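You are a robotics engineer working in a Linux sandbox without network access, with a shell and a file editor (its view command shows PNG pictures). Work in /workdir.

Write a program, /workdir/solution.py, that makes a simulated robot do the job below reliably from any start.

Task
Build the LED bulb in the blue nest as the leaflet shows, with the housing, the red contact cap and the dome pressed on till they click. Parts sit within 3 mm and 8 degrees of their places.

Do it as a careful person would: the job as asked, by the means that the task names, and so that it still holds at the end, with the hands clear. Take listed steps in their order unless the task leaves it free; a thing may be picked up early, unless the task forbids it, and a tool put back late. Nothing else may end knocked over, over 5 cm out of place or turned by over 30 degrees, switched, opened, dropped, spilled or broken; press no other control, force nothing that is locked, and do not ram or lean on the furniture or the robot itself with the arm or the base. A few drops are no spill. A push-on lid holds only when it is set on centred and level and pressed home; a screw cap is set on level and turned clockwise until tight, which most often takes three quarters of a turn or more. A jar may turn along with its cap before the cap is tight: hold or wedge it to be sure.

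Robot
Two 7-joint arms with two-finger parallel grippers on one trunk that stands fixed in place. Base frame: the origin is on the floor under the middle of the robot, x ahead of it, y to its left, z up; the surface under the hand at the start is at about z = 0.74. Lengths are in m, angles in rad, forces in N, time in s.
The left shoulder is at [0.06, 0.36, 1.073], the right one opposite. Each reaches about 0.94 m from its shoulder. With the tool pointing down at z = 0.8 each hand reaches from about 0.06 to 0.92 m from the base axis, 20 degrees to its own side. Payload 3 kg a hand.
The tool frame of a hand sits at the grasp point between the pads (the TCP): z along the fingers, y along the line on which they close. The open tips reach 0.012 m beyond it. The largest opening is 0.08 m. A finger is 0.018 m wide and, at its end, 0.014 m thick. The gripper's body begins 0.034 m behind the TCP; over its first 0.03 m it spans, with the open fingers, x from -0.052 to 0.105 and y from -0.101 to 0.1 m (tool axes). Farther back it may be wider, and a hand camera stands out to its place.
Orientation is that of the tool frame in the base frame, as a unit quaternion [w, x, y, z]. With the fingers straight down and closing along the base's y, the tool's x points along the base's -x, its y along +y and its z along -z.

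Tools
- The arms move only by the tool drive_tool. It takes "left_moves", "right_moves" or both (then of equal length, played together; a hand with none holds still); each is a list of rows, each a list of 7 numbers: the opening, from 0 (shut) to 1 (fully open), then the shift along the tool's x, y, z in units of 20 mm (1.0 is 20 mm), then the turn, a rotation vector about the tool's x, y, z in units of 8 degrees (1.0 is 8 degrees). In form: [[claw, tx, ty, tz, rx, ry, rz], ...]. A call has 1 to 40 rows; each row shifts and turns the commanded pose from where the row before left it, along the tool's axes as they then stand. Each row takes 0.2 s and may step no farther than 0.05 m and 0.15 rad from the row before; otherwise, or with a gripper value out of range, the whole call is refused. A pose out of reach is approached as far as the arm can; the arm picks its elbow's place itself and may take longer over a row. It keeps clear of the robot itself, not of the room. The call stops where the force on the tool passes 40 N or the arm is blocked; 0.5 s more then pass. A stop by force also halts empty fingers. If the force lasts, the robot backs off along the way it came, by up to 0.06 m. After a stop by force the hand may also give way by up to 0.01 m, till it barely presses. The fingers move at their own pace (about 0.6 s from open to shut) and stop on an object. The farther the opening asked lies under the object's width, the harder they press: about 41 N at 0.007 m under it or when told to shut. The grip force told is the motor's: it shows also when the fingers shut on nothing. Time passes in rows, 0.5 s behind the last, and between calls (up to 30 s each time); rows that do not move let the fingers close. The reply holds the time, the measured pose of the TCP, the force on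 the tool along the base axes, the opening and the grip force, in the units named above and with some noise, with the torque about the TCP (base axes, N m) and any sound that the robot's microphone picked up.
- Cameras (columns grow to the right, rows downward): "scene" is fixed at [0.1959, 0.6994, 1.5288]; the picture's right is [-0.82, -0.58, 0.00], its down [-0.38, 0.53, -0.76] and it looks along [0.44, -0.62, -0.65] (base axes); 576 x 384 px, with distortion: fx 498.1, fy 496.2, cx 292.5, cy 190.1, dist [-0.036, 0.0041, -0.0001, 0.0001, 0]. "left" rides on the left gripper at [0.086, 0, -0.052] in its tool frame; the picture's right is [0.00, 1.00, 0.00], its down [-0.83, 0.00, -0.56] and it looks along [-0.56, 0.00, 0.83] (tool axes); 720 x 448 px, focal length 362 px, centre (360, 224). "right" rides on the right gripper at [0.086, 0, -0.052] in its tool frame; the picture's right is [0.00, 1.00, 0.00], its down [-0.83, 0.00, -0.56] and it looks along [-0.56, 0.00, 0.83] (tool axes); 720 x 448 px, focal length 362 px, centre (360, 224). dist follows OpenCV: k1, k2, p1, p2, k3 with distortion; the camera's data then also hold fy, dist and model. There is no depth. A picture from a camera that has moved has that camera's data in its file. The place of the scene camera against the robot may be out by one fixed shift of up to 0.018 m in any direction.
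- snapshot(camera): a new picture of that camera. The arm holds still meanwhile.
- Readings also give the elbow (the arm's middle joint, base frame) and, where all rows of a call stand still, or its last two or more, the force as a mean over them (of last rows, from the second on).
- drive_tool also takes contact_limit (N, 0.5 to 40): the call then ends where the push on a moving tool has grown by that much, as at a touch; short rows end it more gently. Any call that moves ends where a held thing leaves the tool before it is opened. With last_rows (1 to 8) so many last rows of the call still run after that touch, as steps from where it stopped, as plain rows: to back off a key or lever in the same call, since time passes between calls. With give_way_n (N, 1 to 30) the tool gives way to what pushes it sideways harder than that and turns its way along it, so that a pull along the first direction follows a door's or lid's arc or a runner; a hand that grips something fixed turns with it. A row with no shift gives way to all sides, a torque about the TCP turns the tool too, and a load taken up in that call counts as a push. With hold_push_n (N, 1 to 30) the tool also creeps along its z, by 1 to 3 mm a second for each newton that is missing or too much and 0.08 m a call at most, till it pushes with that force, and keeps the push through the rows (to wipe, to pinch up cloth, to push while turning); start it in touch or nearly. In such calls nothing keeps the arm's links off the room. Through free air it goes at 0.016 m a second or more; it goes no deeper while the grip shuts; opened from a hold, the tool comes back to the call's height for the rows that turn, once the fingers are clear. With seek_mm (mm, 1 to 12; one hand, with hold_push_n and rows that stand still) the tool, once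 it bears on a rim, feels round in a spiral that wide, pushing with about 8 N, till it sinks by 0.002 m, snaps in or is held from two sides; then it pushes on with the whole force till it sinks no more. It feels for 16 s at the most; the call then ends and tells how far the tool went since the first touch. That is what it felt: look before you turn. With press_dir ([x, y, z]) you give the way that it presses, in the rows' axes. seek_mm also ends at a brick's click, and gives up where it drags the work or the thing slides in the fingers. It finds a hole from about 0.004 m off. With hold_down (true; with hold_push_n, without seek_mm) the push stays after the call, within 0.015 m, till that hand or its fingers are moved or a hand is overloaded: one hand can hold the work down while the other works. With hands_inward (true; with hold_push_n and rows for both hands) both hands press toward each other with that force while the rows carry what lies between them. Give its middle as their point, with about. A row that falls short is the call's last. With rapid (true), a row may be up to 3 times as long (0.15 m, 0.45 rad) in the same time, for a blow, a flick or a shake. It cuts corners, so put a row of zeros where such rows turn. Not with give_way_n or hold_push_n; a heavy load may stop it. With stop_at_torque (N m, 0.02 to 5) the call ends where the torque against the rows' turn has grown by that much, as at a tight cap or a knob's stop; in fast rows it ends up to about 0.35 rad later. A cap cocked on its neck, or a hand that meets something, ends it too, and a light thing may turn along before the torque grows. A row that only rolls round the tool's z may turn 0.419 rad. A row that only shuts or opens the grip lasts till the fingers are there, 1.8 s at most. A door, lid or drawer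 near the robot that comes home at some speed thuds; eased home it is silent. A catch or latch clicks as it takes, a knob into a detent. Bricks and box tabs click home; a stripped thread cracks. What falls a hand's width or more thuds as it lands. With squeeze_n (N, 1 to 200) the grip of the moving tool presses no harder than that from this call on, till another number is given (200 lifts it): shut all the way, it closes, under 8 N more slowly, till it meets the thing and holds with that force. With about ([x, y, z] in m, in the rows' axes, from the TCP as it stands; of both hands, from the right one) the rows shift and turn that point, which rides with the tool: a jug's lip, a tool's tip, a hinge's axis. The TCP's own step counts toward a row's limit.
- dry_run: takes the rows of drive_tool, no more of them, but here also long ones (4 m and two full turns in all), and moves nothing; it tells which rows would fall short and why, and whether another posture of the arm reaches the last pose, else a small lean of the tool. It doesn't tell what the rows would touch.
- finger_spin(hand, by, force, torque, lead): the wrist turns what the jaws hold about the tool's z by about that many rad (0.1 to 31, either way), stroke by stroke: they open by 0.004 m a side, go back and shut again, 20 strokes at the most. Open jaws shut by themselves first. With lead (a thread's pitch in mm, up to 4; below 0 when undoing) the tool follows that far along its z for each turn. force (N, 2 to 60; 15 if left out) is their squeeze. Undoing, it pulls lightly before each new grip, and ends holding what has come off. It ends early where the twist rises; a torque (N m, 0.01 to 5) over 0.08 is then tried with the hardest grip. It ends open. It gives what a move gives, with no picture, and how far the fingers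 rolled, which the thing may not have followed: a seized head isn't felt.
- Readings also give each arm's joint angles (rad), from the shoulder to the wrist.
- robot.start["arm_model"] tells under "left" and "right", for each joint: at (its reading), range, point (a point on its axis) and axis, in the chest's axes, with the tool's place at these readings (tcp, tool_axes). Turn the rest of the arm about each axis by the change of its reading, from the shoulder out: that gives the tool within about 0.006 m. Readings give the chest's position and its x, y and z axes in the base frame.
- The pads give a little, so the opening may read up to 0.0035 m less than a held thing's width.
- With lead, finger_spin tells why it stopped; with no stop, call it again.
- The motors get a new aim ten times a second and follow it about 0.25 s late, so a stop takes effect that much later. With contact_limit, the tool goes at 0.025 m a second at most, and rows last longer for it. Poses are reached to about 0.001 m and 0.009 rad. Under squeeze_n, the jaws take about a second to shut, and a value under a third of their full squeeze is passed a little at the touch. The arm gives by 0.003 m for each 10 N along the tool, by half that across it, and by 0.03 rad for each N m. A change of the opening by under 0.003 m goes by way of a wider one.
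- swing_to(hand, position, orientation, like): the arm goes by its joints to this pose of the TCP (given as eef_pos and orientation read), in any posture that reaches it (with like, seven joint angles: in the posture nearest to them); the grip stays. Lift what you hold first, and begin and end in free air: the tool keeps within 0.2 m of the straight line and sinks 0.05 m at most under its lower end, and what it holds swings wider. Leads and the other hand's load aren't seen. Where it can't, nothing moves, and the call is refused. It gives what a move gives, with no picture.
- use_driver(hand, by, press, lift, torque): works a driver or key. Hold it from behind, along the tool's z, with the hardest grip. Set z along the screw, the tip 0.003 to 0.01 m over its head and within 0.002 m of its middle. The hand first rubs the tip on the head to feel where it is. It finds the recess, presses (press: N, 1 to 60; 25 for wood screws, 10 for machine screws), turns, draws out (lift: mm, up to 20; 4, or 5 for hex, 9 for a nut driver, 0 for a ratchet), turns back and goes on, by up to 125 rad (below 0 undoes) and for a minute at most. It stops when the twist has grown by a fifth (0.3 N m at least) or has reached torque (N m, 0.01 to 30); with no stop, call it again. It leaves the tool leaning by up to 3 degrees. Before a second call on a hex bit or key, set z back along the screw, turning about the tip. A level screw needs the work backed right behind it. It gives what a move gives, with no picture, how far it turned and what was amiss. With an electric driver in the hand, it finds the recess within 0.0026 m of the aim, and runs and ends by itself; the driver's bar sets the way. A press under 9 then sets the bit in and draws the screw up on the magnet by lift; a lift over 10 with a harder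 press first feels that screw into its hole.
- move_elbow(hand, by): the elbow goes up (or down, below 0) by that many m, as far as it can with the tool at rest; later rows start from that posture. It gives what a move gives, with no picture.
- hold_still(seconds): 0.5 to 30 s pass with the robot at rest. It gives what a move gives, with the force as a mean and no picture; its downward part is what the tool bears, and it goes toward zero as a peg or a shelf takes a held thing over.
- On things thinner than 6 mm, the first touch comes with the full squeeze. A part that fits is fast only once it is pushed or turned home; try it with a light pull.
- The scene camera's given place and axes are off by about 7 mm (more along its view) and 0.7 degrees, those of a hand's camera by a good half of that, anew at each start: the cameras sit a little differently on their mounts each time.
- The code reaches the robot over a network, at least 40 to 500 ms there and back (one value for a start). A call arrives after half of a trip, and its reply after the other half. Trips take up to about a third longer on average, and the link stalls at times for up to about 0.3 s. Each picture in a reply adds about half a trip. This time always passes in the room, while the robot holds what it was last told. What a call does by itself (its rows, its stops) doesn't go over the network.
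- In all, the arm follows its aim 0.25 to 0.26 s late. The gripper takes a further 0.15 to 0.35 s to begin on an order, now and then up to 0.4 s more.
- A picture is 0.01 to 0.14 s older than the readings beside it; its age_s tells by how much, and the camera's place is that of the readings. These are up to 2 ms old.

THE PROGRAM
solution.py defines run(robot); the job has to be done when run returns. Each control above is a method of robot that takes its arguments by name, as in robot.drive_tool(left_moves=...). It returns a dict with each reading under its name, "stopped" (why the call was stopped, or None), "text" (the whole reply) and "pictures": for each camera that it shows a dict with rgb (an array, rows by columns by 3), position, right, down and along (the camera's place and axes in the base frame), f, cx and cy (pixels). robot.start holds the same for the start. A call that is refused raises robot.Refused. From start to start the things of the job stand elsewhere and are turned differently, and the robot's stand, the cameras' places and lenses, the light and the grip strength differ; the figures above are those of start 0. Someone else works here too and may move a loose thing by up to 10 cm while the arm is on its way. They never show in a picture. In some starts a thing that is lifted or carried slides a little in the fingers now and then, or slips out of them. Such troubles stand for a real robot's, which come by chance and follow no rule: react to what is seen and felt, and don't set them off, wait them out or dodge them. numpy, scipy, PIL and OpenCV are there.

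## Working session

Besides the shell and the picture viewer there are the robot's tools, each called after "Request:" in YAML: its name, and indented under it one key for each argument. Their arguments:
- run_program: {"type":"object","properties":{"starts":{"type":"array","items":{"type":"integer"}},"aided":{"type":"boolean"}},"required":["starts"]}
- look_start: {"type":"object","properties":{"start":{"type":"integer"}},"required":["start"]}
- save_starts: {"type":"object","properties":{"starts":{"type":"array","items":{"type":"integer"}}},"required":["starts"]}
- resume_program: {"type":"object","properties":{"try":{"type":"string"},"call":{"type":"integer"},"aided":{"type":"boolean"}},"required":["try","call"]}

Start 0 reads:
clock: 0.0
left_eef_pos: [0.4613, 0.2372, 0.992]
left_orientation: [0.0, 0.0, 1.0, 0.0]
left_force: [-0.5, 0.7, -0.2]
left_wrist_torque: [-0.01, 0.01, 0.0]
left_grip_width: 0.0801
left_finger_force: 0.0
left_joint angles: [0.155, -0.278, 0.141, 2.592, 0.052, 0.826, 0.257]
left_elbow: [0.0521, 0.3506, 1.3988]
right_eef_pos: [0.5963, -0.2559, 1.0819]
right_orientation: [0.0, 0.0, 1.0, 0.0]
right_force: [0.0, 0.1, 0.6]
right_wrist_torque: [0.01, 0.0, 0.0]
right_grip_width: 0.0797
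right_finger_force: 0.1
right_joint angles: [0.106, -0.012, 0.086, 2.054, 0.002, 1.1, 0.192]
right_elbow: [0.1371, -0.3447, 1.39]
chest position: [-0.0002, 0.0, 1.073]
chest axes: [[1.0, -0.0002, 0.0], [0.0002, 1.0, 0.0], [0.0, 0.0, 1.0]]
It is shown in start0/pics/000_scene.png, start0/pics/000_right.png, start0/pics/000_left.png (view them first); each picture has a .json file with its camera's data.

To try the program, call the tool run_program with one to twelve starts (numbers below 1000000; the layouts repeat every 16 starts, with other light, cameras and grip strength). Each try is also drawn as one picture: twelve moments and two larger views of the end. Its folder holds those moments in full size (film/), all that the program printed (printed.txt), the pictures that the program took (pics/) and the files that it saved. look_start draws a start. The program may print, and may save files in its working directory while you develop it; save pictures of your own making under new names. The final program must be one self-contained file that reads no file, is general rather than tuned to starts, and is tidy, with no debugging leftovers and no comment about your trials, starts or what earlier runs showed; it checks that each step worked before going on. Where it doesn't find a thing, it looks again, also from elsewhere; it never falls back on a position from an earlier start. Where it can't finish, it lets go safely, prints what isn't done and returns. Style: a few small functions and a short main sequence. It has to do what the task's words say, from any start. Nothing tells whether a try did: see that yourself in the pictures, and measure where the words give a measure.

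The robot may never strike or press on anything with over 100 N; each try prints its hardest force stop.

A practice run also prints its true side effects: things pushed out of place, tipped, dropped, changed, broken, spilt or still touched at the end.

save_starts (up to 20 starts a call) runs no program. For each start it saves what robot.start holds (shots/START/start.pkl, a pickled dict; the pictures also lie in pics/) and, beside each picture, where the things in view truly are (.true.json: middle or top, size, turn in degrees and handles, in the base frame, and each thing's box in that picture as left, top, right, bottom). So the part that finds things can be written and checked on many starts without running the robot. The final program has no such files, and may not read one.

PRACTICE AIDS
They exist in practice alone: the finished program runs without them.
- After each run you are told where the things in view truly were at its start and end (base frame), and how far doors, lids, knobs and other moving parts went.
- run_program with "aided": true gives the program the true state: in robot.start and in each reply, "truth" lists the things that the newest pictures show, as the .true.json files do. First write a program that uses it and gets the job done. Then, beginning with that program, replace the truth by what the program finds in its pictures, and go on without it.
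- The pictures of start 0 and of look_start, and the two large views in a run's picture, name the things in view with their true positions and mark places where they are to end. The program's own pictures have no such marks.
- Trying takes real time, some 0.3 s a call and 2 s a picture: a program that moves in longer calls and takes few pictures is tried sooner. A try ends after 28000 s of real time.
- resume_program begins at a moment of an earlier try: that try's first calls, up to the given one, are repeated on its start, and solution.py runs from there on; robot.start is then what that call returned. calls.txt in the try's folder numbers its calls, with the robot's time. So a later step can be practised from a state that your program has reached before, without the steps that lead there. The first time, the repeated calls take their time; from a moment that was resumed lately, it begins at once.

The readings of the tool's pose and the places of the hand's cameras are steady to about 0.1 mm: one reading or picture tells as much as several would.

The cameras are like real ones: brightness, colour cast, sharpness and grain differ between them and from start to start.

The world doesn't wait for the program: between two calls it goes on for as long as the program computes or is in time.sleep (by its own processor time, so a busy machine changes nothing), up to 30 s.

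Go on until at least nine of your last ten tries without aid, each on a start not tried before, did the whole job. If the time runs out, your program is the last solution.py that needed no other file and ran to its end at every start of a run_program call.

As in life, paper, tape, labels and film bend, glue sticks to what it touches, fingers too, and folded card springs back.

```bash
cd /workdir; ls -laR . | head -50; cat start0/pics/*.json; nproc; free -g; python3 -V
```

```text
.:
total 16
drwxr-xr-x  4 agent agent 4096 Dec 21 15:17 .
drwxr-xr-x 22 root  root  4096 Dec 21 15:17 ..
drwxr-xr-x  2 agent agent 4096 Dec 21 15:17 pics
drwxr-xr-x  3 agent agent 4096 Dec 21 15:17 start0

./pics:
total 8
drwxr-xr-x 2 agent agent 4096 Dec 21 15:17 .
drwxr-xr-x 4 agent agent 4096 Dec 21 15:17 ..

./start0:
total 12
drwxr-xr-x 3 agent agent 4096 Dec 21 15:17 .
drwxr-xr-x 4 agent agent 4096 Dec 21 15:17 ..
drwxr-xr-x 2 agent agent 4096 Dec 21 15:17 pics

./start0/pics:
total 1088
drwxr-xr-x 2 agent agent   4096 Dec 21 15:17 .
drwxr-xr-x 3 agent agent   4096 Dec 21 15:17 ..
-rw-r--r-- 1 agent agent    192 Jan  1  1970 000_left.json
-rw-r--r-- 1 agent agent 351071 Jan  1  1970 000_left.png
-rw-r--r-- 1 agent agent    195 Jan  1  1970 000_right.json
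-rw-r--r-- 1 agent agent 413062 Jan  1  1970 000_right.png
-rw-r--r-- 1 agent agent    277 Jan  1  1970 000_scene.json
-rw-r--r-- 1 agent agent 326983 Jan  1  1970 000_scene.png
{"position": [0.3745, 0.2382, 1.045], "right": [-0.0, 1.0, -0.001], "down": [0.8276, 0.0006, 0.5613], "along": [0.5613, -0.0008, -0.8276], "f": 361.9, "cx": 360.0, "cy": 224.0, "age_s": 0.036}{"position": [0.5103, -0.256, 1.1347], "right": [-0.0002, 1.0, -0.0009], "down": [0.8272, 0.0007, 0.562], "along": [0.562, -0.0007, -0.8272], "f": 361.9, "cx": 360.0, "cy": 224.0, "age_s": 0.041}{"position": [0.1959, 0.6994, 1.5288], "right": [-0.8151, -0.5793, 0.0], "down": [-0.3764, 0.5296, -0.7602], "along": [0.4404, -0.6196, -0.6497], "f": 498.1, "cx": 292.5, "cy": 190.1, "fy": 496.2, "dist": [-0.036, 0.0041, -0.0001, 0.0001, 0], "model": "radial", "age_s": 0.033}2
               total        used        free      shared  buff/cache   available
Mem:               3           0           3           0           0           3
Swap:              0           0           0
Python 3.13.15
```

View /workdir/start0/pics/000_scene.png

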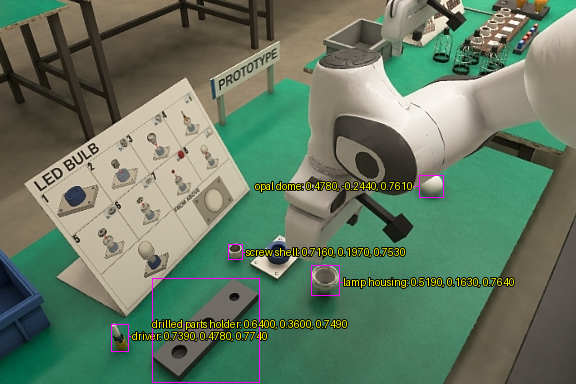

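View /workdir/start0/pics/000_right.png

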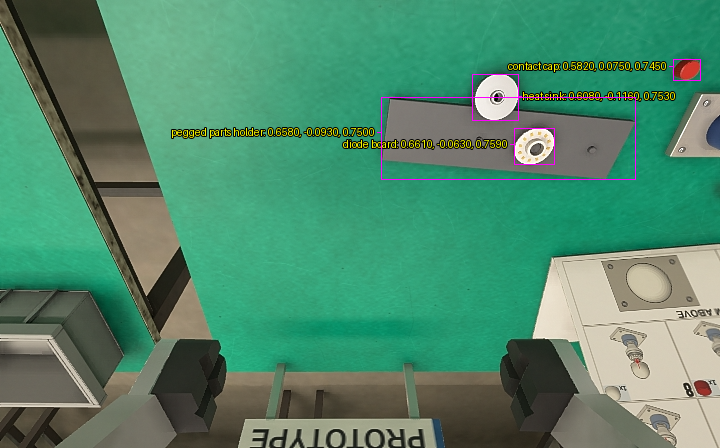

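View /workdir/start0/pics/000_left.png

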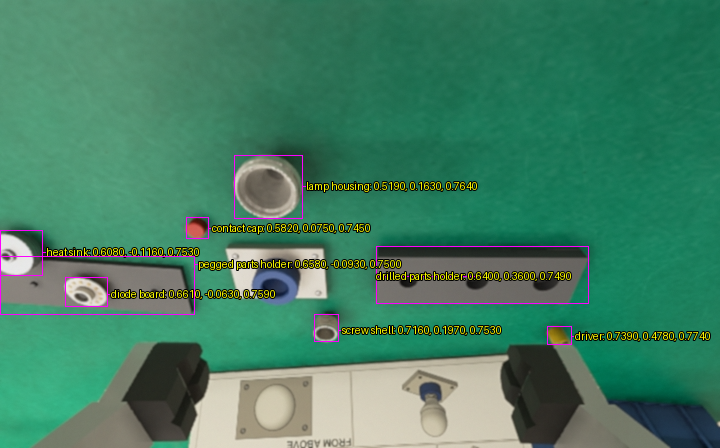

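Request:
save_starts:
  starts: [0,1,2,3,4,5,6,7,8,9,10,11,12,13,14,15]

```text
shots/0: start.pkl, pics/000_scene.true.json, pics/000_right.true.json, pics/000_left.true.json
shots/1: start.pkl, pics/000_scene.true.json, pics/000_right.true.json, pics/000_left.true.json
shots/2: start.pkl, pics/000_scene.true.json, pics/000_right.true.json, pics/000_left.true.json
shots/3: start.pkl, pics/000_scene.true.json, pics/000_right.true.json, pics/000_left.true.json
shots/4: start.pkl, pics/000_scene.true.json, pics/000_right.true.json, pics/000_left.true.json
shots/5: start.pkl, pics/000_scene.true.json, pics/000_right.true.json, pics/000_left.true.json
shots/6: start.pkl, pics/000_scene.true.json, pics/000_right.true.json, pics/000_left.true.json
shots/7: start.pkl, pics/000_scene.true.json, pics/000_right.true.json, pics/000_left.true.json
shots/8: start.pkl, pics/000_scene.true.json, pics/000_right.true.json, pics/000_left.true.json
shots/9: start.pkl, pics/000_scene.true.json, pics/000_right.true.json, pics/000_left.true.json
shots/10: start.pkl, pics/000_scene.true.json, pics/000_right.true.json, pics/000_left.true.json
shots/11: start.pkl, pics/000_scene.true.json, pics/000_right.true.json, pics/000_left.true.json
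shots/12: start.pkl, pics/000_scene.true.json, pics/000_right.true.json, pics/000_left.true.json
shots/13: start.pkl, pics/000_scene.true.json, pics/000_right.true.json, pics/000_left.true.json
shots/14: start.pkl, pics/000_scene.true.json, pics/000_right.true.json, pics/000_left.true.json
shots/15: start.pkl, pics/000_scene.true.json, pics/000_right.true.json, pics/000_left.true.json
```

Request:
look_start:
  start: 1

```text
clock: 0.0
left_eef_pos: [0.6292, 0.2314, 1.0817]
left_orientation: [0.0, 0.0, 1.0, 0.0]
left_force: [0.7, 0.9, -0.2]
left_wrist_torque: [0.0, 0.04, -0.02]
left_grip_width: 0.0801
left_finger_force: 0.1
left_joint angles: [0.145, 0.099, 0.08, 1.916, -0.009, 1.126, 0.229]
left_elbow: [0.1697, 0.3366, 1.3781]
right_eef_pos: [0.5252, -0.1736, 1.0773]
right_orientation: [0.0, 0.0, 1.0, 0.0]
right_force: [-0.1, -0.2, -0.2]
right_wrist_torque: [-0.02, 0.0, 0.0]
right_grip_width: 0.0799
right_finger_force: 0.1
right_joint angles: [0.279, -0.143, 0.098, 2.217, 0.016, 1.066, 0.368]
right_elbow: [0.0942, -0.3402, 1.3978]
chest position: [0.0002, -0.0, 1.0729]
chest axes: [[1.0, -0.0002, 0.0], [0.0002, 1.0, 0.0], [0.0, 0.0, 1.0]]
pictures: runs/002_start1/pics/000_scene.png, runs/002_start1/pics/000_right.png, runs/002_start1/pics/000_left.png
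```

```bash
cd /workdir; ls shots/0 shots/0/pics; cat shots/0/pics/*.true.json; python3 -c "
import pickle
s=pickle.load(open('shots/0/start.pkl','rb'))
for k,v in s.items():
    if k=='pictures':
        for c,p in v.items(): print(c,{a:(b if a!='rgb' else b.shape) for a,b in p.items()})
    else: print(k,repr(v))
"; pip list 2>/dev/null
```

```text
shots/0:
pics
start.pkl

shots/0/pics:
000_left.json
000_left.png
000_left.true.json
000_right.json
000_right.png
000_right.true.json
000_scene.json
000_scene.png
000_scene.true.json
{"time_s": 0.0, "things": [{"name": "screw shell", "centre": [0.716, 0.197, 0.753], "size": [0.026, 0.026, 0.026], "yaw": 103.0, "tilt": 0, "foot_top_z": [0.74, 0.766], "box": [314, 314, 338, 341]}, {"name": "driver", "centre": [0.739, 0.478, 0.774], "size": [0.018, 0.018, 0.068], "yaw": 54.0, "tilt": 0, "foot_top_z": [0.74, 0.808], "box": [547, 326, 571, 344]}, {"name": "heat sink", "centre": [0.608, -0.116, 0.753], "size": [0.044, 0.044, 0.017], "yaw": 177.0, "tilt": 15, "foot_top_z": [0.739, 0.767], "box": [0, 230, 42, 275]}, {"name": "diode board", "centre": [0.661, -0.063, 0.759], "size": [0.042, 0.042, 0.009], "yaw": -95.0, "tilt": 0, "foot_top_z": [0.755, 0.764], "box": [65, 277, 107, 306]}, {"name": "lamp housing", "centre": [0.519, 0.163, 0.764], "size": [0.053, 0.053, 0.048], "yaw": 130.0, "tilt": 0, "foot_top_z": [0.74, 0.788], "box": [234, 155, 302, 218]}, {"name": "contact cap", "centre": [0.582, 0.075, 0.745], "size": [0.018, 0.018, 0.011], "yaw": 51.0, "tilt": 0, "foot_top_z": [0.74, 0.751], "box": [186, 217, 208, 238]}, {"name": "opal dome", "centre": [0.478, -0.244, 0.761], "size": [0.055, 0.055, 0.042], "yaw": 114.0, "tilt": 0, "foot_top_z": [0.74, 0.781]}, {"name": "drilled parts holder", "centre": [0.64, 0.36, 0.749], "size":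 [0.21, 0.064, 0.019], "yaw": -90.0, "tilt": 0, "foot_top_z": [0.74, 0.759], "box": [376, 246, 588, 303]}, {"name": "pegged parts holder", "centre": [0.658, -0.093, 0.75], "size": [0.27, 0.07, 0.02], "yaw": -95.0, "tilt": 0, "foot_top_z": [0.74, 0.76], "box": [0, 256, 194, 314]}]}{"time_s": 0.0, "things": [{"name": "screw shell", "centre": [0.716, 0.197, 0.753], "size": [0.026, 0.026, 0.026], "yaw": 103.0, "tilt": 0, "foot_top_z": [0.74, 0.766]}, {"name": "driver", "centre": [0.739, 0.478, 0.774], "size": [0.018, 0.018, 0.068], "yaw": 54.0, "tilt": 0, "foot_top_z": [0.74, 0.808]}, {"name": "heat sink", "centre": [0.608, -0.116, 0.753], "size": [0.044, 0.044, 0.017], "yaw": 177.0, "tilt": 15, "foot_top_z": [0.739, 0.767], "box": [472, 74, 518, 120]}, {"name": "diode board", "centre": [0.661, -0.063, 0.759], "size": [0.042, 0.042, 0.009], "yaw": -95.0, "tilt": 0, "foot_top_z": [0.755, 0.764], "box": [514, 128, 554, 164]}, {"name": "lamp housing", "centre": [0.519, 0.163, 0.764], "size": [0.053, 0.053, 0.048], "yaw": 130.0, "tilt": 0, "foot_top_z": [0.74, 0.788]}, {"name": "contact cap", "centre": [0.582, 0.075, 0.745], "size": [0.018, 0.018, 0.011], "yaw": 51.0, "tilt": 0, "foot_top_z": [0.74, 0.751], "box": [673, 59, 700, 80]}, {"name": "opal dome", "centre": [0.478, -0.244, 0.761], "size": [0.055, 0.055, 0.042], "yaw": 114.0, "tilt": 0, "foot_top_z": [0.74, 0.781]}, {"name": "drilled parts holder", "centre": [0.64, 0.36, 0.749], "size": [0.21, 0.064, 0.019], "yaw": -90.0, "tilt": 0, "foot_top_z": [0.74, 0.759]}, {"name": "pegged parts holder", "centre": [0.658, -0.093, 0.75], "size": [0.27, 0.07, 0.02], "yaw": -95.0, "tilt": 0, "foot_top_z": [0.74, 0.76], "box": [381, 97, 635, 179]}]}{"time_s": 0.0, "things": [{"name": "screw shell", "centre": [0.716, 0.197, 0.753], "size":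 [0.026, 0.026, 0.026], "yaw": 103.0, "tilt": 0, "foot_top_z": [0.74, 0.766], "box": [228, 244, 242, 259]}, {"name": "driver", "centre": [0.739, 0.478, 0.774], "size": [0.018, 0.018, 0.068], "yaw": 54.0, "tilt": 0, "foot_top_z": [0.74, 0.808], "box": [111, 324, 128, 351]}, {"name": "heat sink", "centre": [0.608, -0.116, 0.753], "size": [0.044, 0.044, 0.017], "yaw": 177.0, "tilt": 15, "foot_top_z": [0.739, 0.767]}, {"name": "diode board", "centre": [0.661, -0.063, 0.759], "size": [0.042, 0.042, 0.009], "yaw": -95.0, "tilt": 0, "foot_top_z": [0.755, 0.764]}, {"name": "lamp housing", "centre": [0.519, 0.163, 0.764], "size": [0.053, 0.053, 0.048], "yaw": 130.0, "tilt": 0, "foot_top_z": [0.74, 0.788], "box": [311, 265, 339, 295]}, {"name": "contact cap", "centre": [0.582, 0.075, 0.745], "size": [0.018, 0.018, 0.011], "yaw": 51.0, "tilt": 0, "foot_top_z": [0.74, 0.751]}, {"name": "opal dome", "centre": [0.478, -0.244, 0.761], "size": [0.055, 0.055, 0.042], "yaw": 114.0, "tilt": 0, "foot_top_z": [0.74, 0.781], "box": [419, 175, 443, 197]}, {"name": "drilled parts holder", "centre": [0.64, 0.36, 0.749], "size": [0.21, 0.064, 0.019], "yaw": -90.0, "tilt": 0, "foot_top_z": [0.74, 0.759], "box": [152, 278, 259, 382]}, {"name": "pegged parts holder", "centre": [0.658, -0.093, 0.75], "size": [0.27, 0.07, 0.02], "yaw": -95.0, "tilt": 0, "foot_top_z": [0.74, 0.76]}]}stopped None
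text 'clock: 0.0\nleft_eef_pos: [0.4613, 0.2372, 0.992]\nleft_orientation: [0.0, 0.0, 1.0, 0.0]\nleft_force: [-0.5, 0.7, -0.2]\nleft_wrist_torque: [-0.01, 0.01, 0.0]\nleft_grip_width: 0.0801\nleft_finger_force: 0.0\nleft_joint angles: [0.155, -0.278, 0.141, 2.592, 0.052, 0.826, 0.257]\nleft_elbow: [0.0521, 0.3506, 1.3988]\nright_eef_pos: [0.5963, -0.2559, 1.0819]\nright_orientation: [0.0, 0.0, 1.0, 0.0]\nright_force: [0.0, 0.1, 0.6]\nright_wrist_torque: [0.01, 0.0, 0.0]\nright_grip_width: 0.0797\nright_finger_force: 0.1\nright_joint angles: [0.106, -0.012, 0.086, 2.054, 0.002, 1.1, 0.192]\nright_elbow: [0.1371, -0.3447, 1.39]\nchest position: [-0.0002, 0.0, 1.073]\nchest axes: [[1.0, -0.0002, 0.0], [0.0002, 1.0, 0.0], [0.0, 0.0, 1.0]]'
clock 0.0
left_eef_pos [0.4613, 0.2372, 0.992]
left_orientation [0.0, 0.0, 1.0, 0.0]
left_force [-0.5, 0.7, -0.2]
left_wrist_torque [-0.01, 0.01, 0.0]
left_grip_width 0.0801
left_finger_force 0.0
left_joint angles [0.155, -0.278, 0.141, 2.592, 0.052, 0.826, 0.257]
left_elbow [0.0521, 0.3506, 1.3988]
right_eef_pos [0.5963, -0.2559, 1.0819]
right_orientation [0.0, 0.0, 1.0, 0.0]
right_force [0.0, 0.1, 0.6]
right_wrist_torque [0.01, 0.0, 0.0]
right_grip_width 0.0797
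right_finger_force 0.1
right_joint angles [0.106, -0.012, 0.086, 2.054, 0.002, 1.1, 0.192]
right_elbow [0.1371, -0.3447, 1.39]
chest position [-0.0002, 0.0, 1.073]
chest axes [[1.0, -0.0002, 0.0], [0.0002, 1.0, 0.0], [0.0, 0.0, 1.0]]
scene {'position': array([0.1959, 0.6994, 1.5288]), 'right': array([-0.8151, -0.5793,  0.    ]), 'down': array([-0.3764,  0.5296, -0.7602]), 'along': array([ 0.4404, -0.6196, -0.6497]), 'f': 498.1, 'cx': 292.5, 'cy': 190.1, 'fy': 496.2, 'dist': array([-0.036 ,  0.0041, -0.0001,  0.0001,  0.    ]), 'model': 'radial', 'age_s': 0.033, 'rgb': (384, 576, 3)}
right {'position': array([ 0.5103, -0.256 ,  1.1347]), 'right': array([-2.e-04,  1.e+00, -9.e-04]), 'down': array([8.272e-01, 7.000e-04, 5.620e-01]), 'along': array([ 5.620e-01, -7.000e-04, -8.272e-01]), 'f': 361.9, 'cx': 360.0, 'cy': 224.0, 'age_s': 0.041, 'rgb': (448, 720, 3)}
left {'position': array([0.3745, 0.2382, 1.045 ]), 'right': array([-0.   ,  1.   , -0.001]), 'down': array([8.276e-01, 6.000e-04, 5.613e-01]), 'along': array([ 5.613e-01, -8.000e-04, -8.276e-01]), 'f': 361.9, 'cx': 360.0, 'cy': 224.0, 'age_s': 0.036, 'rgb': (448, 720, 3)}
arm_model {'left': {'at': [0.15586, -0.27698, 0.1419, 2.59164, 0.05271, 0.82502, 0.25656], 'range': [[-2.86234, 2.86234], [-1.72788, 1.72788], [-2.86234, 2.86234], [0.10472, 3.03687], [-2.86234, 2.86234], [-0.57596, 3.12414], [-3.64774, 2.07694]], 'point': [[0.06, 0.36, 0.0], [0.06, 0.36, 0.0], [-0.0253, 0.3734, 0.304], [0.0505, 0.3497, 0.3263], [0.3762, 0.2597, 0.1262], [0.3762, 0.2597, 0.1262], [0.4613, 0.2373, 0.0192]], 'axis': [[0.0, 0.0, -1.0], [0.1553, 0.9879, 0.0], [0.2701, -0.0425, -0.9619], [0.2881, 0.9568, 0.0386], [-0.7104, 0.1865, 0.6786], [0.2538, 0.9673, -0.0001], [0.0002, 0.0, 1.0]], 'slides': [False, False, False, False, False, False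, False], 'tcp': [0.4613, 0.2373, -0.0808], 'tool_axes': [[-1.0, 0.0001, 0.0002], [0.0001, 1.0, 0.0], [-0.0002, 0.0, -1.0]]}, 'right': {'at': [0.10647, -0.01169, 0.08517, 2.05408, 0.00105, 1.09921, 0.19129], 'range': [[-2.86234, 2.86234], [-1.72788, 1.72788], [-2.86234, 2.86234], [0.10472, 3.03687], [-2.86234, 2.86234], [-0.57596, 3.12414], [-3.64774, 2.07694]], 'point': [[0.06, -0.36, 0.0], [0.06, -0.36, 0.0], [0.0563, -0.3604, 0.316], [0.1373, -0.3447, 0.3169], [0.51, -0.2725, 0.216], [0.51, -0.2725, 0.216], [0.5964, -0.2558, 0.109]], 'axis': [[0.0, 0.0, 1.0], [-0.1063, 0.9943, 0.0], [-0.0116, -0.0012, 0.9999], [-0.1904, 0.9817, -0.001], [0.8746, 0.1692, -0.4543], [-0.19, 0.9818, -0.0001], [0.0001, 0.0, -1.0]], 'slides': [False, False, False, False, False, False, False], 'tcp': [0.5964, -0.2558, 0.009], 'tool_axes': [[-1.0, 0.0002, -0.0001], [0.0002, 1.0, 0.0], [0.0001, 0.0, -1.0]]}}
```

View /workdir/runs/002_start1/pics/000_scene.png

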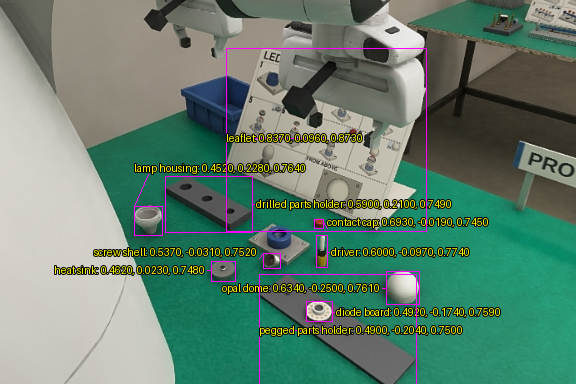

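```bash
cd /workdir; python3 -c "
import json,pickle
for i in range(16):
    s=pickle.load(open(f'shots/{i}/start.pkl','rb'))
    print('== start',i,s['left_eef_pos'],s['right_eef_pos'],s['chest position'],'scene',s['pictures']['scene']['position'], s['pictures']['left']['f'],s['pictures']['left']['rgb'].shape, s['pictures']['scene']['rgb'].shape)
    d={}
    for c in ['scene','left','right']:
        for t in json.load(open(f'shots/{i}/pics/000_{c}.true.json'))['things']:
            d[t['name']]=t
    for n,t in sorted(d.items()):
        print('  ',n.ljust(22),t['centre'],t['size'],t['yaw'],t['tilt'],t['foot_top_z'],{k:v for k,v in t.items() if k not in ('name','centre','size','yaw','tilt','foot_top_z','box')} or '')
"
```

```text
== start 0 [0.4613, 0.2372, 0.992] [0.5963, -0.2559, 1.0819] [-0.0002, 0.0, 1.073] scene [0.1959 0.6994 1.5288] 361.9 (448, 720, 3) (384, 576, 3)
   contact cap            [0.582, 0.075, 0.745] [0.018, 0.018, 0.011] 51.0 0 [0.74, 0.751] 
   diode board            [0.661, -0.063, 0.759] [0.042, 0.042, 0.009] -95.0 0 [0.755, 0.764] 
   drilled parts holder   [0.64, 0.36, 0.749] [0.21, 0.064, 0.019] -90.0 0 [0.74, 0.759] 
   driver                 [0.739, 0.478, 0.774] [0.018, 0.018, 0.068] 54.0 0 [0.74, 0.808] 
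   heat sink              [0.608, -0.116, 0.753] [0.044, 0.044, 0.017] 177.0 15 [0.739, 0.767] 
   lamp housing           [0.519, 0.163, 0.764] [0.053, 0.053, 0.048] 130.0 0 [0.74, 0.788] 
   opal dome              [0.478, -0.244, 0.761] [0.055, 0.055, 0.042] 114.0 0 [0.74, 0.781] 
   pegged parts holder    [0.658, -0.093, 0.75] [0.27, 0.07, 0.02] -95.0 0 [0.74, 0.76] 
   screw shell            [0.716, 0.197, 0.753] [0.026, 0.026, 0.026] 103.0 0 [0.74, 0.766] 
== start 1 [0.6292, 0.2314, 1.0817] [0.5252, -0.1736, 1.0773] [0.0002, -0.0, 1.0729] scene [ 0.0223 -0.5122  1.3732] 361.9 (448, 720, 3) (384, 576, 3)
   contact cap            [0.693, -0.019, 0.745] [0.018, 0.018, 0.011] 50.0 0 [0.74, 0.751] 
   diode board            [0.492, -0.174, 0.759] [0.042, 0.042, 0.009] -93.0 0 [0.755, 0.764] 
   drilled parts holder   [0.59, 0.21, 0.749] [0.21, 0.064, 0.019] -90.0 0 [0.74, 0.759] 
   driver                 [0.6, -0.097, 0.774] [0.018, 0.018, 0.068] -36.0 0 [0.74, 0.808] 
   heat sink              [0.462, 0.023, 0.748] [0.044, 0.044, 0.017] 148.0 0 [0.74, 0.757] 
   lamp housing           [0.452, 0.228, 0.764] [0.053, 0.053, 0.048] 149.0 0 [0.74, 0.788] 
   leaflet                [0.837, 0.096, 0.873] [0.42, 0.193, 0.265] -87.0 0 [0.74, 1.005] 
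   opal dome              [0.634, -0.25, 0.761] [0.055, 0.055, 0.042] 38.0 0 [0.74, 0.781] 
   pegged parts holder    [0.49, -0.204, 0.75] [0.27, 0.07, 0.02] -93.0 0 [0.74, 0.76] 
   screw shell            [0.537, -0.031, 0.752] [0.026, 0.026, 0.026] 98.0 46 [0.732, 0.773] 
== start 2 [0.5861, 0.3199, 1.0745] [0.6004, -0.2372, 1.0471] [-0.0, -0.0002, 1.0729] scene [0.156  0.7482 1.4051] 361.9 (448, 720, 3) (384, 576, 3)
   contact cap            [0.763, -0.245, 0.745] [0.018, 0.018, 0.011] 95.0 0 [0.74, 0.751] 
   diode board            [0.59, -0.11, 0.759] [0.042, 0.042, 0.009] -90.0 0 [0.755, 0.764] 
   drilled parts holder   [0.59, 0.31, 0.749] [0.21, 0.064, 0.019] -90.0 0 [0.74, 0.759] 
   driver                 [0.472, 0.38, 0.774] [0.018, 0.018, 0.068] 139.0 0 [0.74, 0.808] 
   heat sink              [0.703, -0.139, 0.748] [0.044, 0.044, 0.017] 21.0 0 [0.74, 0.757] 
   lamp housing           [0.393, 0.193, 0.764] [0.053, 0.053, 0.048] 173.0 0 [0.74, 0.788] 
   leaflet                [0.871, 0.143, 0.873] [0.42, 0.193, 0.265] -75.0 0 [0.74, 1.005] 
   opal dome              [0.481, -0.134, 0.761] [0.055, 0.055, 0.042] 64.0 0 [0.74, 0.781] 
   pegged parts holder    [0.59, -0.14, 0.75] [0.27, 0.07, 0.02] -90.0 0 [0.74, 0.76] 
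   screw shell            [0.688, 0.236, 0.753] [0.026, 0.026, 0.026] -139.0 0 [0.74, 0.766] 
== start 3 [0.599, 0.1432, 1.0594] [0.599, -0.2846, 1.0629] [0.0001, -0.0, 1.0729] scene [ 0.2083 -0.7202  1.3295] 361.9 (448, 720, 3) (384, 576, 3)
   contact cap            [0.686, -0.231, 0.745] [0.018, 0.018, 0.011] -2.0 0 [0.74, 0.751] 
   diode board            [0.61, -0.214, 0.759] [0.042, 0.042, 0.009] -81.0 0 [0.755, 0.764] 
   drilled parts holder   [0.64, 0.26, 0.749] [0.21, 0.064, 0.019] -90.0 0 [0.74, 0.759] 
   driver                 [0.749, 0.056, 0.774] [0.018, 0.018, 0.068] 104.0 0 [0.74, 0.808] 
   heat sink              [0.619, -0.014, 0.754] [0.044, 0.044, 0.017] 61.0 18 [0.737, 0.772] 
   lamp housing           [0.763, -0.068, 0.764] [0.053, 0.053, 0.048] -37.0 0 [0.74, 0.788] 
   leaflet                [0.925, 0.04, 0.873] [0.42, 0.193, 0.265] -92.0 0 [0.74, 1.005] 
   opal dome              [0.675, -0.371, 0.765] [0.055, 0.055, 0.042] 56.0 10 [0.74, 0.791] 
   pegged parts holder    [0.615, -0.244, 0.75] [0.27, 0.07, 0.02] -81.0 0 [0.74, 0.76] 
   screw shell            [0.694, 0.032, 0.753] [0.026, 0.026, 0.026] -114.0 0 [0.74, 0.766] 
== start 4 [0.5775, 0.1743, 1.0439] [0.5689, -0.3187, 1.0833] [-0.0001, 0.0001, 1.0731] scene [ 0.5235 -0.086   1.7916] 361.9 (448, 720, 3) (384, 576, 3)
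   contact cap            [0.668, 0.087, 0.745] [0.018, 0.018, 0.011] -66.0 0 [0.74, 0.751] 
   diode board            [0.745, -0.137, 0.759] [0.042, 0.042, 0.009] -90.0 0 [0.755, 0.764] 
   drilled parts holder   [0.74, 0.26, 0.749] [0.21, 0.064, 0.019] -90.0 0 [0.74, 0.759] 
   driver                 [0.624, 0.349, 0.774] [0.018, 0.018, 0.068] -110.0 0 [0.74, 0.808] 
   heat sink              [0.615, -0.211, 0.748] [0.044, 0.044, 0.017] -32.0 0 [0.74, 0.757] 
   lamp housing           [0.855, 0.105, 0.764] [0.053, 0.053, 0.048] -90.0 0 [0.74, 0.788] 
   opal dome              [0.768, -0.412, 0.761] [0.055, 0.055, 0.042] 74.0 0 [0.74, 0.781] 
   pegged parts holder    [0.745, -0.167, 0.75] [0.27, 0.07, 0.02] -90.0 0 [0.74, 0.76] 
   screw shell            [0.586, 0.237, 0.753] [0.026, 0.026, 0.026] -90.0 0 [0.74, 0.766] 
== start 5 [0.4418, 0.2737, 1.0509] [0.6168, -0.1458, 1.0163] [-0.0001, 0.0, 1.0729] scene [0.2273 0.7419 1.4706] 361.9 (448, 720, 3) (384, 576, 3)
   contact cap            [0.596, 0.048, 0.749] [0.018, 0.018, 0.011] -66.0 90 [0.738, 0.76] 
   diode board            [0.557, -0.106, 0.759] [0.042, 0.042, 0.009] -79.0 0 [0.755, 0.764] 
   drilled parts holder   [0.64, 0.31, 0.749] [0.21, 0.064, 0.019] -90.0 0 [0.74, 0.759] 
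   driver                 [0.748, 0.07, 0.774] [0.018, 0.018, 0.068] -178.0 0 [0.74, 0.808] 
   heat sink              [0.742, 0.012, 0.748] [0.044, 0.044, 0.017] 152.0 0 [0.74, 0.757] 
   lamp housing           [0.487, 0.447, 0.764] [0.053, 0.053, 0.048] -84.0 0 [0.74, 0.788] 
   opal dome              [0.729, -0.201, 0.761] [0.055, 0.055, 0.042] 81.0 0 [0.74, 0.781] 
   pegged parts holder    [0.563, -0.135, 0.75] [0.27, 0.07, 0.02] -79.0 0 [0.74, 0.76] 
   screw shell            [0.579, 0.239, 0.753] [0.026, 0.026, 0.026] 71.0 0 [0.74, 0.766] 
== start 6 [0.6011, 0.1209, 1.0254] [0.495, -0.2258, 1.0286] [-0.0002, -0.0, 1.073] scene [ 0.4575 -1.0669  1.5278] 361.9 (448, 720, 3) (384, 576, 3)
   contact cap            [0.734, -0.107, 0.745] [0.018, 0.018, 0.011] 138.0 0 [0.74, 0.751] 
   diode board            [0.535, -0.258, 0.759] [0.042, 0.042, 0.009] -81.0 0 [0.755, 0.764] 
   drilled parts holder   [0.64, 0.16, 0.749] [0.21, 0.064, 0.019] -90.0 0 [0.74, 0.759] 
   driver                 [0.734, -0.215, 0.774] [0.018, 0.018, 0.068] -102.0 0 [0.74, 0.808] 
   heat sink              [0.751, 0.013, 0.748] [0.044, 0.044, 0.017] -91.0 0 [0.74, 0.757] 
   lamp housing           [0.531, -0.089, 0.764] [0.053, 0.053, 0.048] -93.0 0 [0.74, 0.788] 
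   leaflet                [0.942, -0.065, 0.873] [0.42, 0.193, 0.265] -82.0 0 [0.74, 1.005] 
   opal dome              [0.715, -0.335, 0.761] [0.055, 0.055, 0.042] 147.0 0 [0.74, 0.781] 
   pegged parts holder    [0.54, -0.287, 0.75] [0.27, 0.07, 0.02] -81.0 0 [0.74, 0.76] 
   screw shell            [0.531, 0.074, 0.753] [0.026, 0.026, 0.026] -161.0 0 [0.74, 0.766] 
== start 7 [0.5085, 0.1045, 1.0113] [0.4548, -0.3111, 1.0817] [0.0001, 0.0001, 1.073] scene [ 0.5253 -0.7188  1.5501] 361.9 (448, 720, 3) (384, 576, 3)
   contact cap            [0.618, -0.102, 0.745] [0.018, 0.018, 0.011] -107.0 0 [0.74, 0.751] 
   diode board            [0.618, -0.255, 0.759] [0.042, 0.042, 0.009] -88.0 0 [0.755, 0.764] 
   drilled parts holder   [0.69, 0.16, 0.749] [0.21, 0.064, 0.019] -90.0 0 [0.74, 0.759] 
   driver                 [0.763, 0.068, 0.774] [0.018, 0.018, 0.068] 112.0 0 [0.74, 0.808] 
   heat sink              [0.65, -0.476, 0.748] [0.044, 0.044, 0.017] 177.0 0 [0.74, 0.757] 
   lamp housing           [0.778, -0.092, 0.764] [0.053, 0.053, 0.048] 22.0 0 [0.74, 0.788] 
   opal dome              [0.752, -0.314, 0.761] [0.055, 0.055, 0.042] 135.0 0 [0.74, 0.781] 
   pegged parts holder    [0.619, -0.285, 0.75] [0.27, 0.07, 0.02] -88.0 0 [0.74, 0.76] 
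   screw shell            [0.569, 0.186, 0.753] [0.026, 0.026, 0.026] 19.0 0 [0.74, 0.766] 
== start 8 [0.4198, 0.5764, 0.997] [0.5991, -0.3444, 1.0539] [0.0001, -0.0, 1.073] scene [0.1898 0.4927 1.7342] 361.9 (448, 720, 3) (384, 576, 3)
   contact cap            [0.714, 0.029, 0.745] [0.018, 0.018, 0.011] 105.0 0 [0.74, 0.751] 
   diode board            [0.637, -0.236, 0.759] [0.042, 0.042, 0.009] -88.0 0 [0.755, 0.764] 
   driver                 [0.658, 0.029, 0.774] [0.018, 0.018, 0.068] -126.0 0 [0.74, 0.808] 
   heat sink              [0.626, -0.481, 0.748] [0.044, 0.044, 0.017] 99.0 0 [0.74, 0.757] 
   lamp housing           [0.552, 0.202, 0.764] [0.053, 0.053, 0.048] 108.0 0 [0.74, 0.788] 
   opal dome              [0.516, -0.212, 0.761] [0.055, 0.055, 0.042] 10.0 0 [0.74, 0.781] 
   pegged parts holder    [0.638, -0.266, 0.75] [0.27, 0.07, 0.02] -88.0 0 [0.74, 0.76] 
   screw shell            [0.566, -0.072, 0.753] [0.026, 0.026, 0.026] -59.0 0 [0.74, 0.766] 
== start 9 [0.5994, 0.177, 1.0459] [0.5713, -0.2937, 0.9971] [0.0, -0.0001, 1.073] scene [ 0.182  -0.061   1.6956] 361.9 (448, 720, 3) (384, 576, 3)
   contact cap            [0.517, -0.022, 0.745] [0.018, 0.018, 0.011] -125.0 0 [0.74, 0.751] 
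   diode board            [0.614, -0.229, 0.759] [0.042, 0.042, 0.009] -83.0 0 [0.755, 0.764] 
   drilled parts holder   [0.59, 0.16, 0.749] [0.21, 0.064, 0.019] -90.0 0 [0.74, 0.759] 
   driver                 [0.492, 0.032, 0.774] [0.018, 0.018, 0.068] -7.0 0 [0.74, 0.808] 
   heat sink              [0.46, -0.15, 0.748] [0.044, 0.044, 0.017] 113.0 0 [0.74, 0.757] 
   lamp housing           [0.74, 0.193, 0.764] [0.053, 0.053, 0.048] 28.0 0 [0.74, 0.788] 
   leaflet                [0.83, -0.125, 0.873] [0.42, 0.193, 0.265] -104.0 0 [0.74, 1.005] 
   opal dome              [0.52, -0.363, 0.761] [0.055, 0.055, 0.042] 114.0 0 [0.74, 0.781] 
   pegged parts holder    [0.618, -0.259, 0.75] [0.27, 0.07, 0.02] -83.0 0 [0.74, 0.76] 
   screw shell            [0.644, 0.295, 0.753] [0.026, 0.026, 0.026] -2.0 0 [0.74, 0.766] 
== start 10 [0.5163, 0.132, 1.0847] [0.5921, -0.2653, 0.9966] [-0.0001, 0.0002, 1.073] scene [0.2118 0.5451 1.3566] 361.9 (448, 720, 3) (384, 576, 3)
   contact cap            [0.734, -0.282, 0.745] [0.018, 0.018, 0.011] 27.0 0 [0.74, 0.751] 
   diode board            [0.594, -0.288, 0.759] [0.042, 0.042, 0.009] -76.0 0 [0.755, 0.764] 
   drilled parts holder   [0.577, 0.124, 0.749] [0.21, 0.064, 0.019] -69.0 0 [0.74, 0.759] 
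   driver                 [0.777, 0.113, 0.774] [0.018, 0.018, 0.068] 56.0 0 [0.74, 0.808] 
   heat sink              [0.616, -0.109, 0.755] [0.044, 0.044, 0.017] -142.0 21 [0.736, 0.775] 
   lamp housing           [0.519, 0.122, 0.764] [0.053, 0.053, 0.048] -10.0 0 [0.74, 0.788] 
   opal dome              [0.475, -0.377, 0.761] [0.055, 0.055, 0.042] 82.0 0 [0.74, 0.781] 
   pegged parts holder    [0.601, -0.317, 0.75] [0.27, 0.07, 0.02] -76.0 0 [0.74, 0.76] 
   screw shell            [0.77, 0.161, 0.753] [0.026, 0.026, 0.026] -46.0 0 [0.74, 0.766] 
== start 11 [0.6434, 0.1708, 1.055] [0.529, -0.3563, 1.0485] [-0.0, -0.0001, 1.0729] scene [0.4093 0.6057 1.3693] 361.9 (448, 720, 3) (384, 576, 3)
   contact cap            [0.704, -0.054, 0.745] [0.018, 0.018, 0.011] -125.0 0 [0.74, 0.751] 
   diode board            [0.659, -0.208, 0.759] [0.042, 0.042, 0.009] -80.0 0 [0.755, 0.764] 
   drilled parts holder   [0.64, 0.21, 0.749] [0.21, 0.064, 0.019] -90.0 0 [0.74, 0.759] 
   driver                 [0.521, -0.163, 0.774] [0.018, 0.018, 0.068] 70.0 0 [0.74, 0.808] 
   heat sink              [0.534, -0.29, 0.748] [0.044, 0.044, 0.017] 64.0 0 [0.74, 0.757] 
   lamp housing           [0.713, 0.055, 0.764] [0.053, 0.053, 0.048] -121.0 0 [0.74, 0.788] 
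   leaflet                [0.911, 0.028, 0.873] [0.42, 0.193, 0.265] -103.0 0 [0.74, 1.005] 
   opal dome              [0.645, -0.432, 0.761] [0.055, 0.055, 0.042] 172.0 0 [0.74, 0.781] 
   pegged parts holder    [0.665, -0.237, 0.75] [0.27, 0.07, 0.02] -80.0 0 [0.74, 0.76] 
   screw shell            [0.634, 0.064, 0.753] [0.026, 0.026, 0.026] 147.0 0 [0.74, 0.766] 
== start 12 [0.582, 0.1627, 1.0618] [0.4668, -0.236, 1.0487] [-0.0, 0.0001, 1.0729] scene [ 0.5943 -0.6874  1.3952] 361.9 (448, 720, 3) (384, 576, 3)
   contact cap            [0.745, -0.004, 0.755] [0.018, 0.018, 0.011] -62.0 0 [0.75, 0.761] 
   diode board            [0.802, -0.293, 0.759] [0.042, 0.042, 0.009] -72.0 0 [0.755, 0.764] 
   drilled parts holder   [0.74, 0.16, 0.749] [0.21, 0.064, 0.019] -90.0 0 [0.74, 0.759] 
   driver                 [0.626, -0.068, 0.774] [0.018, 0.018, 0.068] -53.0 0 [0.74, 0.808] 
   heat sink              [0.847, -0.023, 0.748] [0.044, 0.044, 0.017] 66.0 0 [0.74, 0.757] 
   lamp housing           [0.597, 0.23, 0.764] [0.053, 0.053, 0.048] -158.0 0 [0.74, 0.788] 
   opal dome              [0.631, -0.179, 0.761] [0.055, 0.055, 0.042] 92.0 0 [0.74, 0.781] 
   screw shell            [0.661, -0.116, 0.753] [0.026, 0.026, 0.026] -13.0 0 [0.74, 0.766] 
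== start 13 [0.4322, 0.3229, 1.0288] [0.6722, -0.1486, 0.991] [-0.0001, -0.0001, 1.0729] scene [0.3761 0.0807 1.7863] 361.9 (448, 720, 3) (384, 576, 3)
   contact cap            [0.623, -0.344, 0.745] [0.018, 0.018, 0.011] 20.0 0 [0.74, 0.751] 
   diode board            [0.64, -0.11, 0.759] [0.042, 0.042, 0.009] -90.0 0 [0.755, 0.764] 
   drilled parts holder   [0.64, 0.31, 0.749] [0.21, 0.064, 0.019] -90.0 0 [0.74, 0.759] 
   driver                 [0.75, 0.234, 0.774] [0.018, 0.018, 0.068] 11.0 0 [0.74, 0.808] 
   heat sink              [0.706, 0.06, 0.748] [0.044, 0.044, 0.017] 127.0 0 [0.74, 0.757] 
   lamp housing           [0.533, 0.173, 0.764] [0.053, 0.053, 0.048] 142.0 0 [0.74, 0.788] 
   leaflet                [0.917, 0.047, 0.873] [0.42, 0.193, 0.265] -77.0 0 [0.74, 1.005] 
   opal dome              [0.437, -0.23, 0.761] [0.055, 0.055, 0.042] -104.0 0 [0.74, 0.781] 
   pegged parts holder    [0.64, -0.14, 0.75] [0.27, 0.07, 0.02] -90.0 0 [0.74, 0.76] 
   screw shell            [0.723, 0.368, 0.753] [0.026, 0.026, 0.026] -169.0 0 [0.74, 0.766] 
== start 14 [0.5485, 0.3074, 1.0691] [0.5475, -0.1948, 0.9926] [-0.0, 0.0001, 1.0729] scene [0.3401 0.1106 1.7389] 361.9 (448, 720, 3) (384, 576, 3)
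   contact cap            [0.628, -0.408, 0.745] [0.018, 0.018, 0.011] -105.0 0 [0.74, 0.751] 
   diode board            [0.506, -0.265, 0.759] [0.042, 0.042, 0.009] -82.0 0 [0.755, 0.764] 
   drilled parts holder   [0.59, 0.11, 0.749] [0.21, 0.064, 0.019] -90.0 0 [0.74, 0.759] 
   driver                 [0.656, 0.105, 0.774] [0.018, 0.018, 0.068] -43.0 0 [0.74, 0.808] 
   heat sink              [0.686, -0.069, 0.748] [0.044, 0.044, 0.017] 6.0 0 [0.74, 0.757] 
   lamp housing           [0.494, 0.18, 0.764] [0.053, 0.053, 0.048] -121.0 0 [0.74, 0.788] 
   leaflet                [0.888, -0.05, 0.873] [0.42, 0.193, 0.265] -89.0 0 [0.74, 1.005] 
   opal dome              [0.473, -0.168, 0.767] [0.055, 0.055, 0.042] 34.0 14 [0.739, 0.794] 
   pegged parts holder    [0.51, -0.295, 0.75] [0.27, 0.07, 0.02] -82.0 0 [0.74, 0.76] 
   screw shell            [0.697, 0.209, 0.753] [0.026, 0.026, 0.026] 24.0 0 [0.74, 0.766] 
== start 15 [0.4921, 0.3032, 1.021] [0.6407, -0.1642, 1.0196] [-0.0001, 0.0001, 1.0731] scene [0.5356 0.2716 1.773 ] 361.9 (448, 720, 3) (384, 576, 3)
   contact cap            [0.741, -0.049, 0.745] [0.018, 0.018, 0.011] 13.0 0 [0.74, 0.751] 
   diode board            [0.772, -0.202, 0.759] [0.042, 0.042, 0.009] -73.0 0 [0.755, 0.764] 
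   drilled parts holder   [0.74, 0.26, 0.749] [0.21, 0.064, 0.019] -90.0 0 [0.74, 0.759] 
   driver                 [0.609, 0.054, 0.774] [0.018, 0.018, 0.068] 163.0 0 [0.74, 0.808] 
   heat sink              [0.596, -0.056, 0.748] [0.044, 0.044, 0.017] -46.0 0 [0.74, 0.757] 
   lamp housing           [0.835, 0.363, 0.764] [0.053, 0.053, 0.048] -46.0 0 [0.74, 0.788] 
   opal dome              [0.822, -0.381, 0.765] [0.055, 0.055, 0.042] 83.0 11 [0.738, 0.792] 
   pegged parts holder    [0.781, -0.231, 0.75] [0.27, 0.07, 0.02] -73.0 0 [0.74, 0.76] 
   screw shell            [0.82, 0.289, 0.753] [0.026, 0.026, 0.026] 42.0 0 [0.74, 0.766] 
```

```bash
cd /workdir; mkdir -p tmp; python3 -c "
import pickle,numpy as np,cv2
ims=[pickle.load(open(f'shots/{i}/start.pkl','rb'))['pictures']['scene']['rgb'] for i in range(16)]
for k in range(2):
    sub=[cv2.resize(x,(576,384)) for x in ims[k*8:k*8+8]]+[np.zeros((384,576,3),np.uint8)]
    g=np.vstack([np.hstack(sub[r*3:r*3+3]) for r in range(3)])
    cv2.imwrite(f'tmp/scene{k}.png',g[:,:,::-1])
"; python3 -c "
import numpy,scipy,cv2,PIL;print(numpy.__version__,scipy.__version__,cv2.__version__,PIL.__version__)"; python3 -c "import torch" ; python3 -c "import sklearn"; python3 -c "import matplotlib"; which gcc g++ cc clang
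```

```text
2.3.5 1.16.1 4.12.0 12.3.0Traceback (most recent call last):
  File "<string>", line 1, in <module>
    import torch
ModuleNotFoundError: No module named 'torch'
Traceback (most recent call last):
  File "<string>", line 1, in <module>
    import sklearn
ModuleNotFoundError: No module named 'sklearn'
Traceback (most recent call last):
  File "<string>", line 1, in <module>
    import matplotlib
ModuleNotFoundError: No module named 'matplotlib'
which: no gcc in (/usr/local/sbin:/usr/local/bin:/usr/sbin:/usr/bin:/sbin:/bin)
which: no g++ in (/usr/local/sbin:/usr/local/bin:/usr/sbin:/usr/bin:/sbin:/bin)
which: no cc in (/usr/local/sbin:/usr/local/bin:/usr/sbin:/usr/bin:/sbin:/bin)
which: no clang in (/usr/local/sbin:/usr/local/bin:/usr/sbin:/usr/bin:/sbin:/bin)
```

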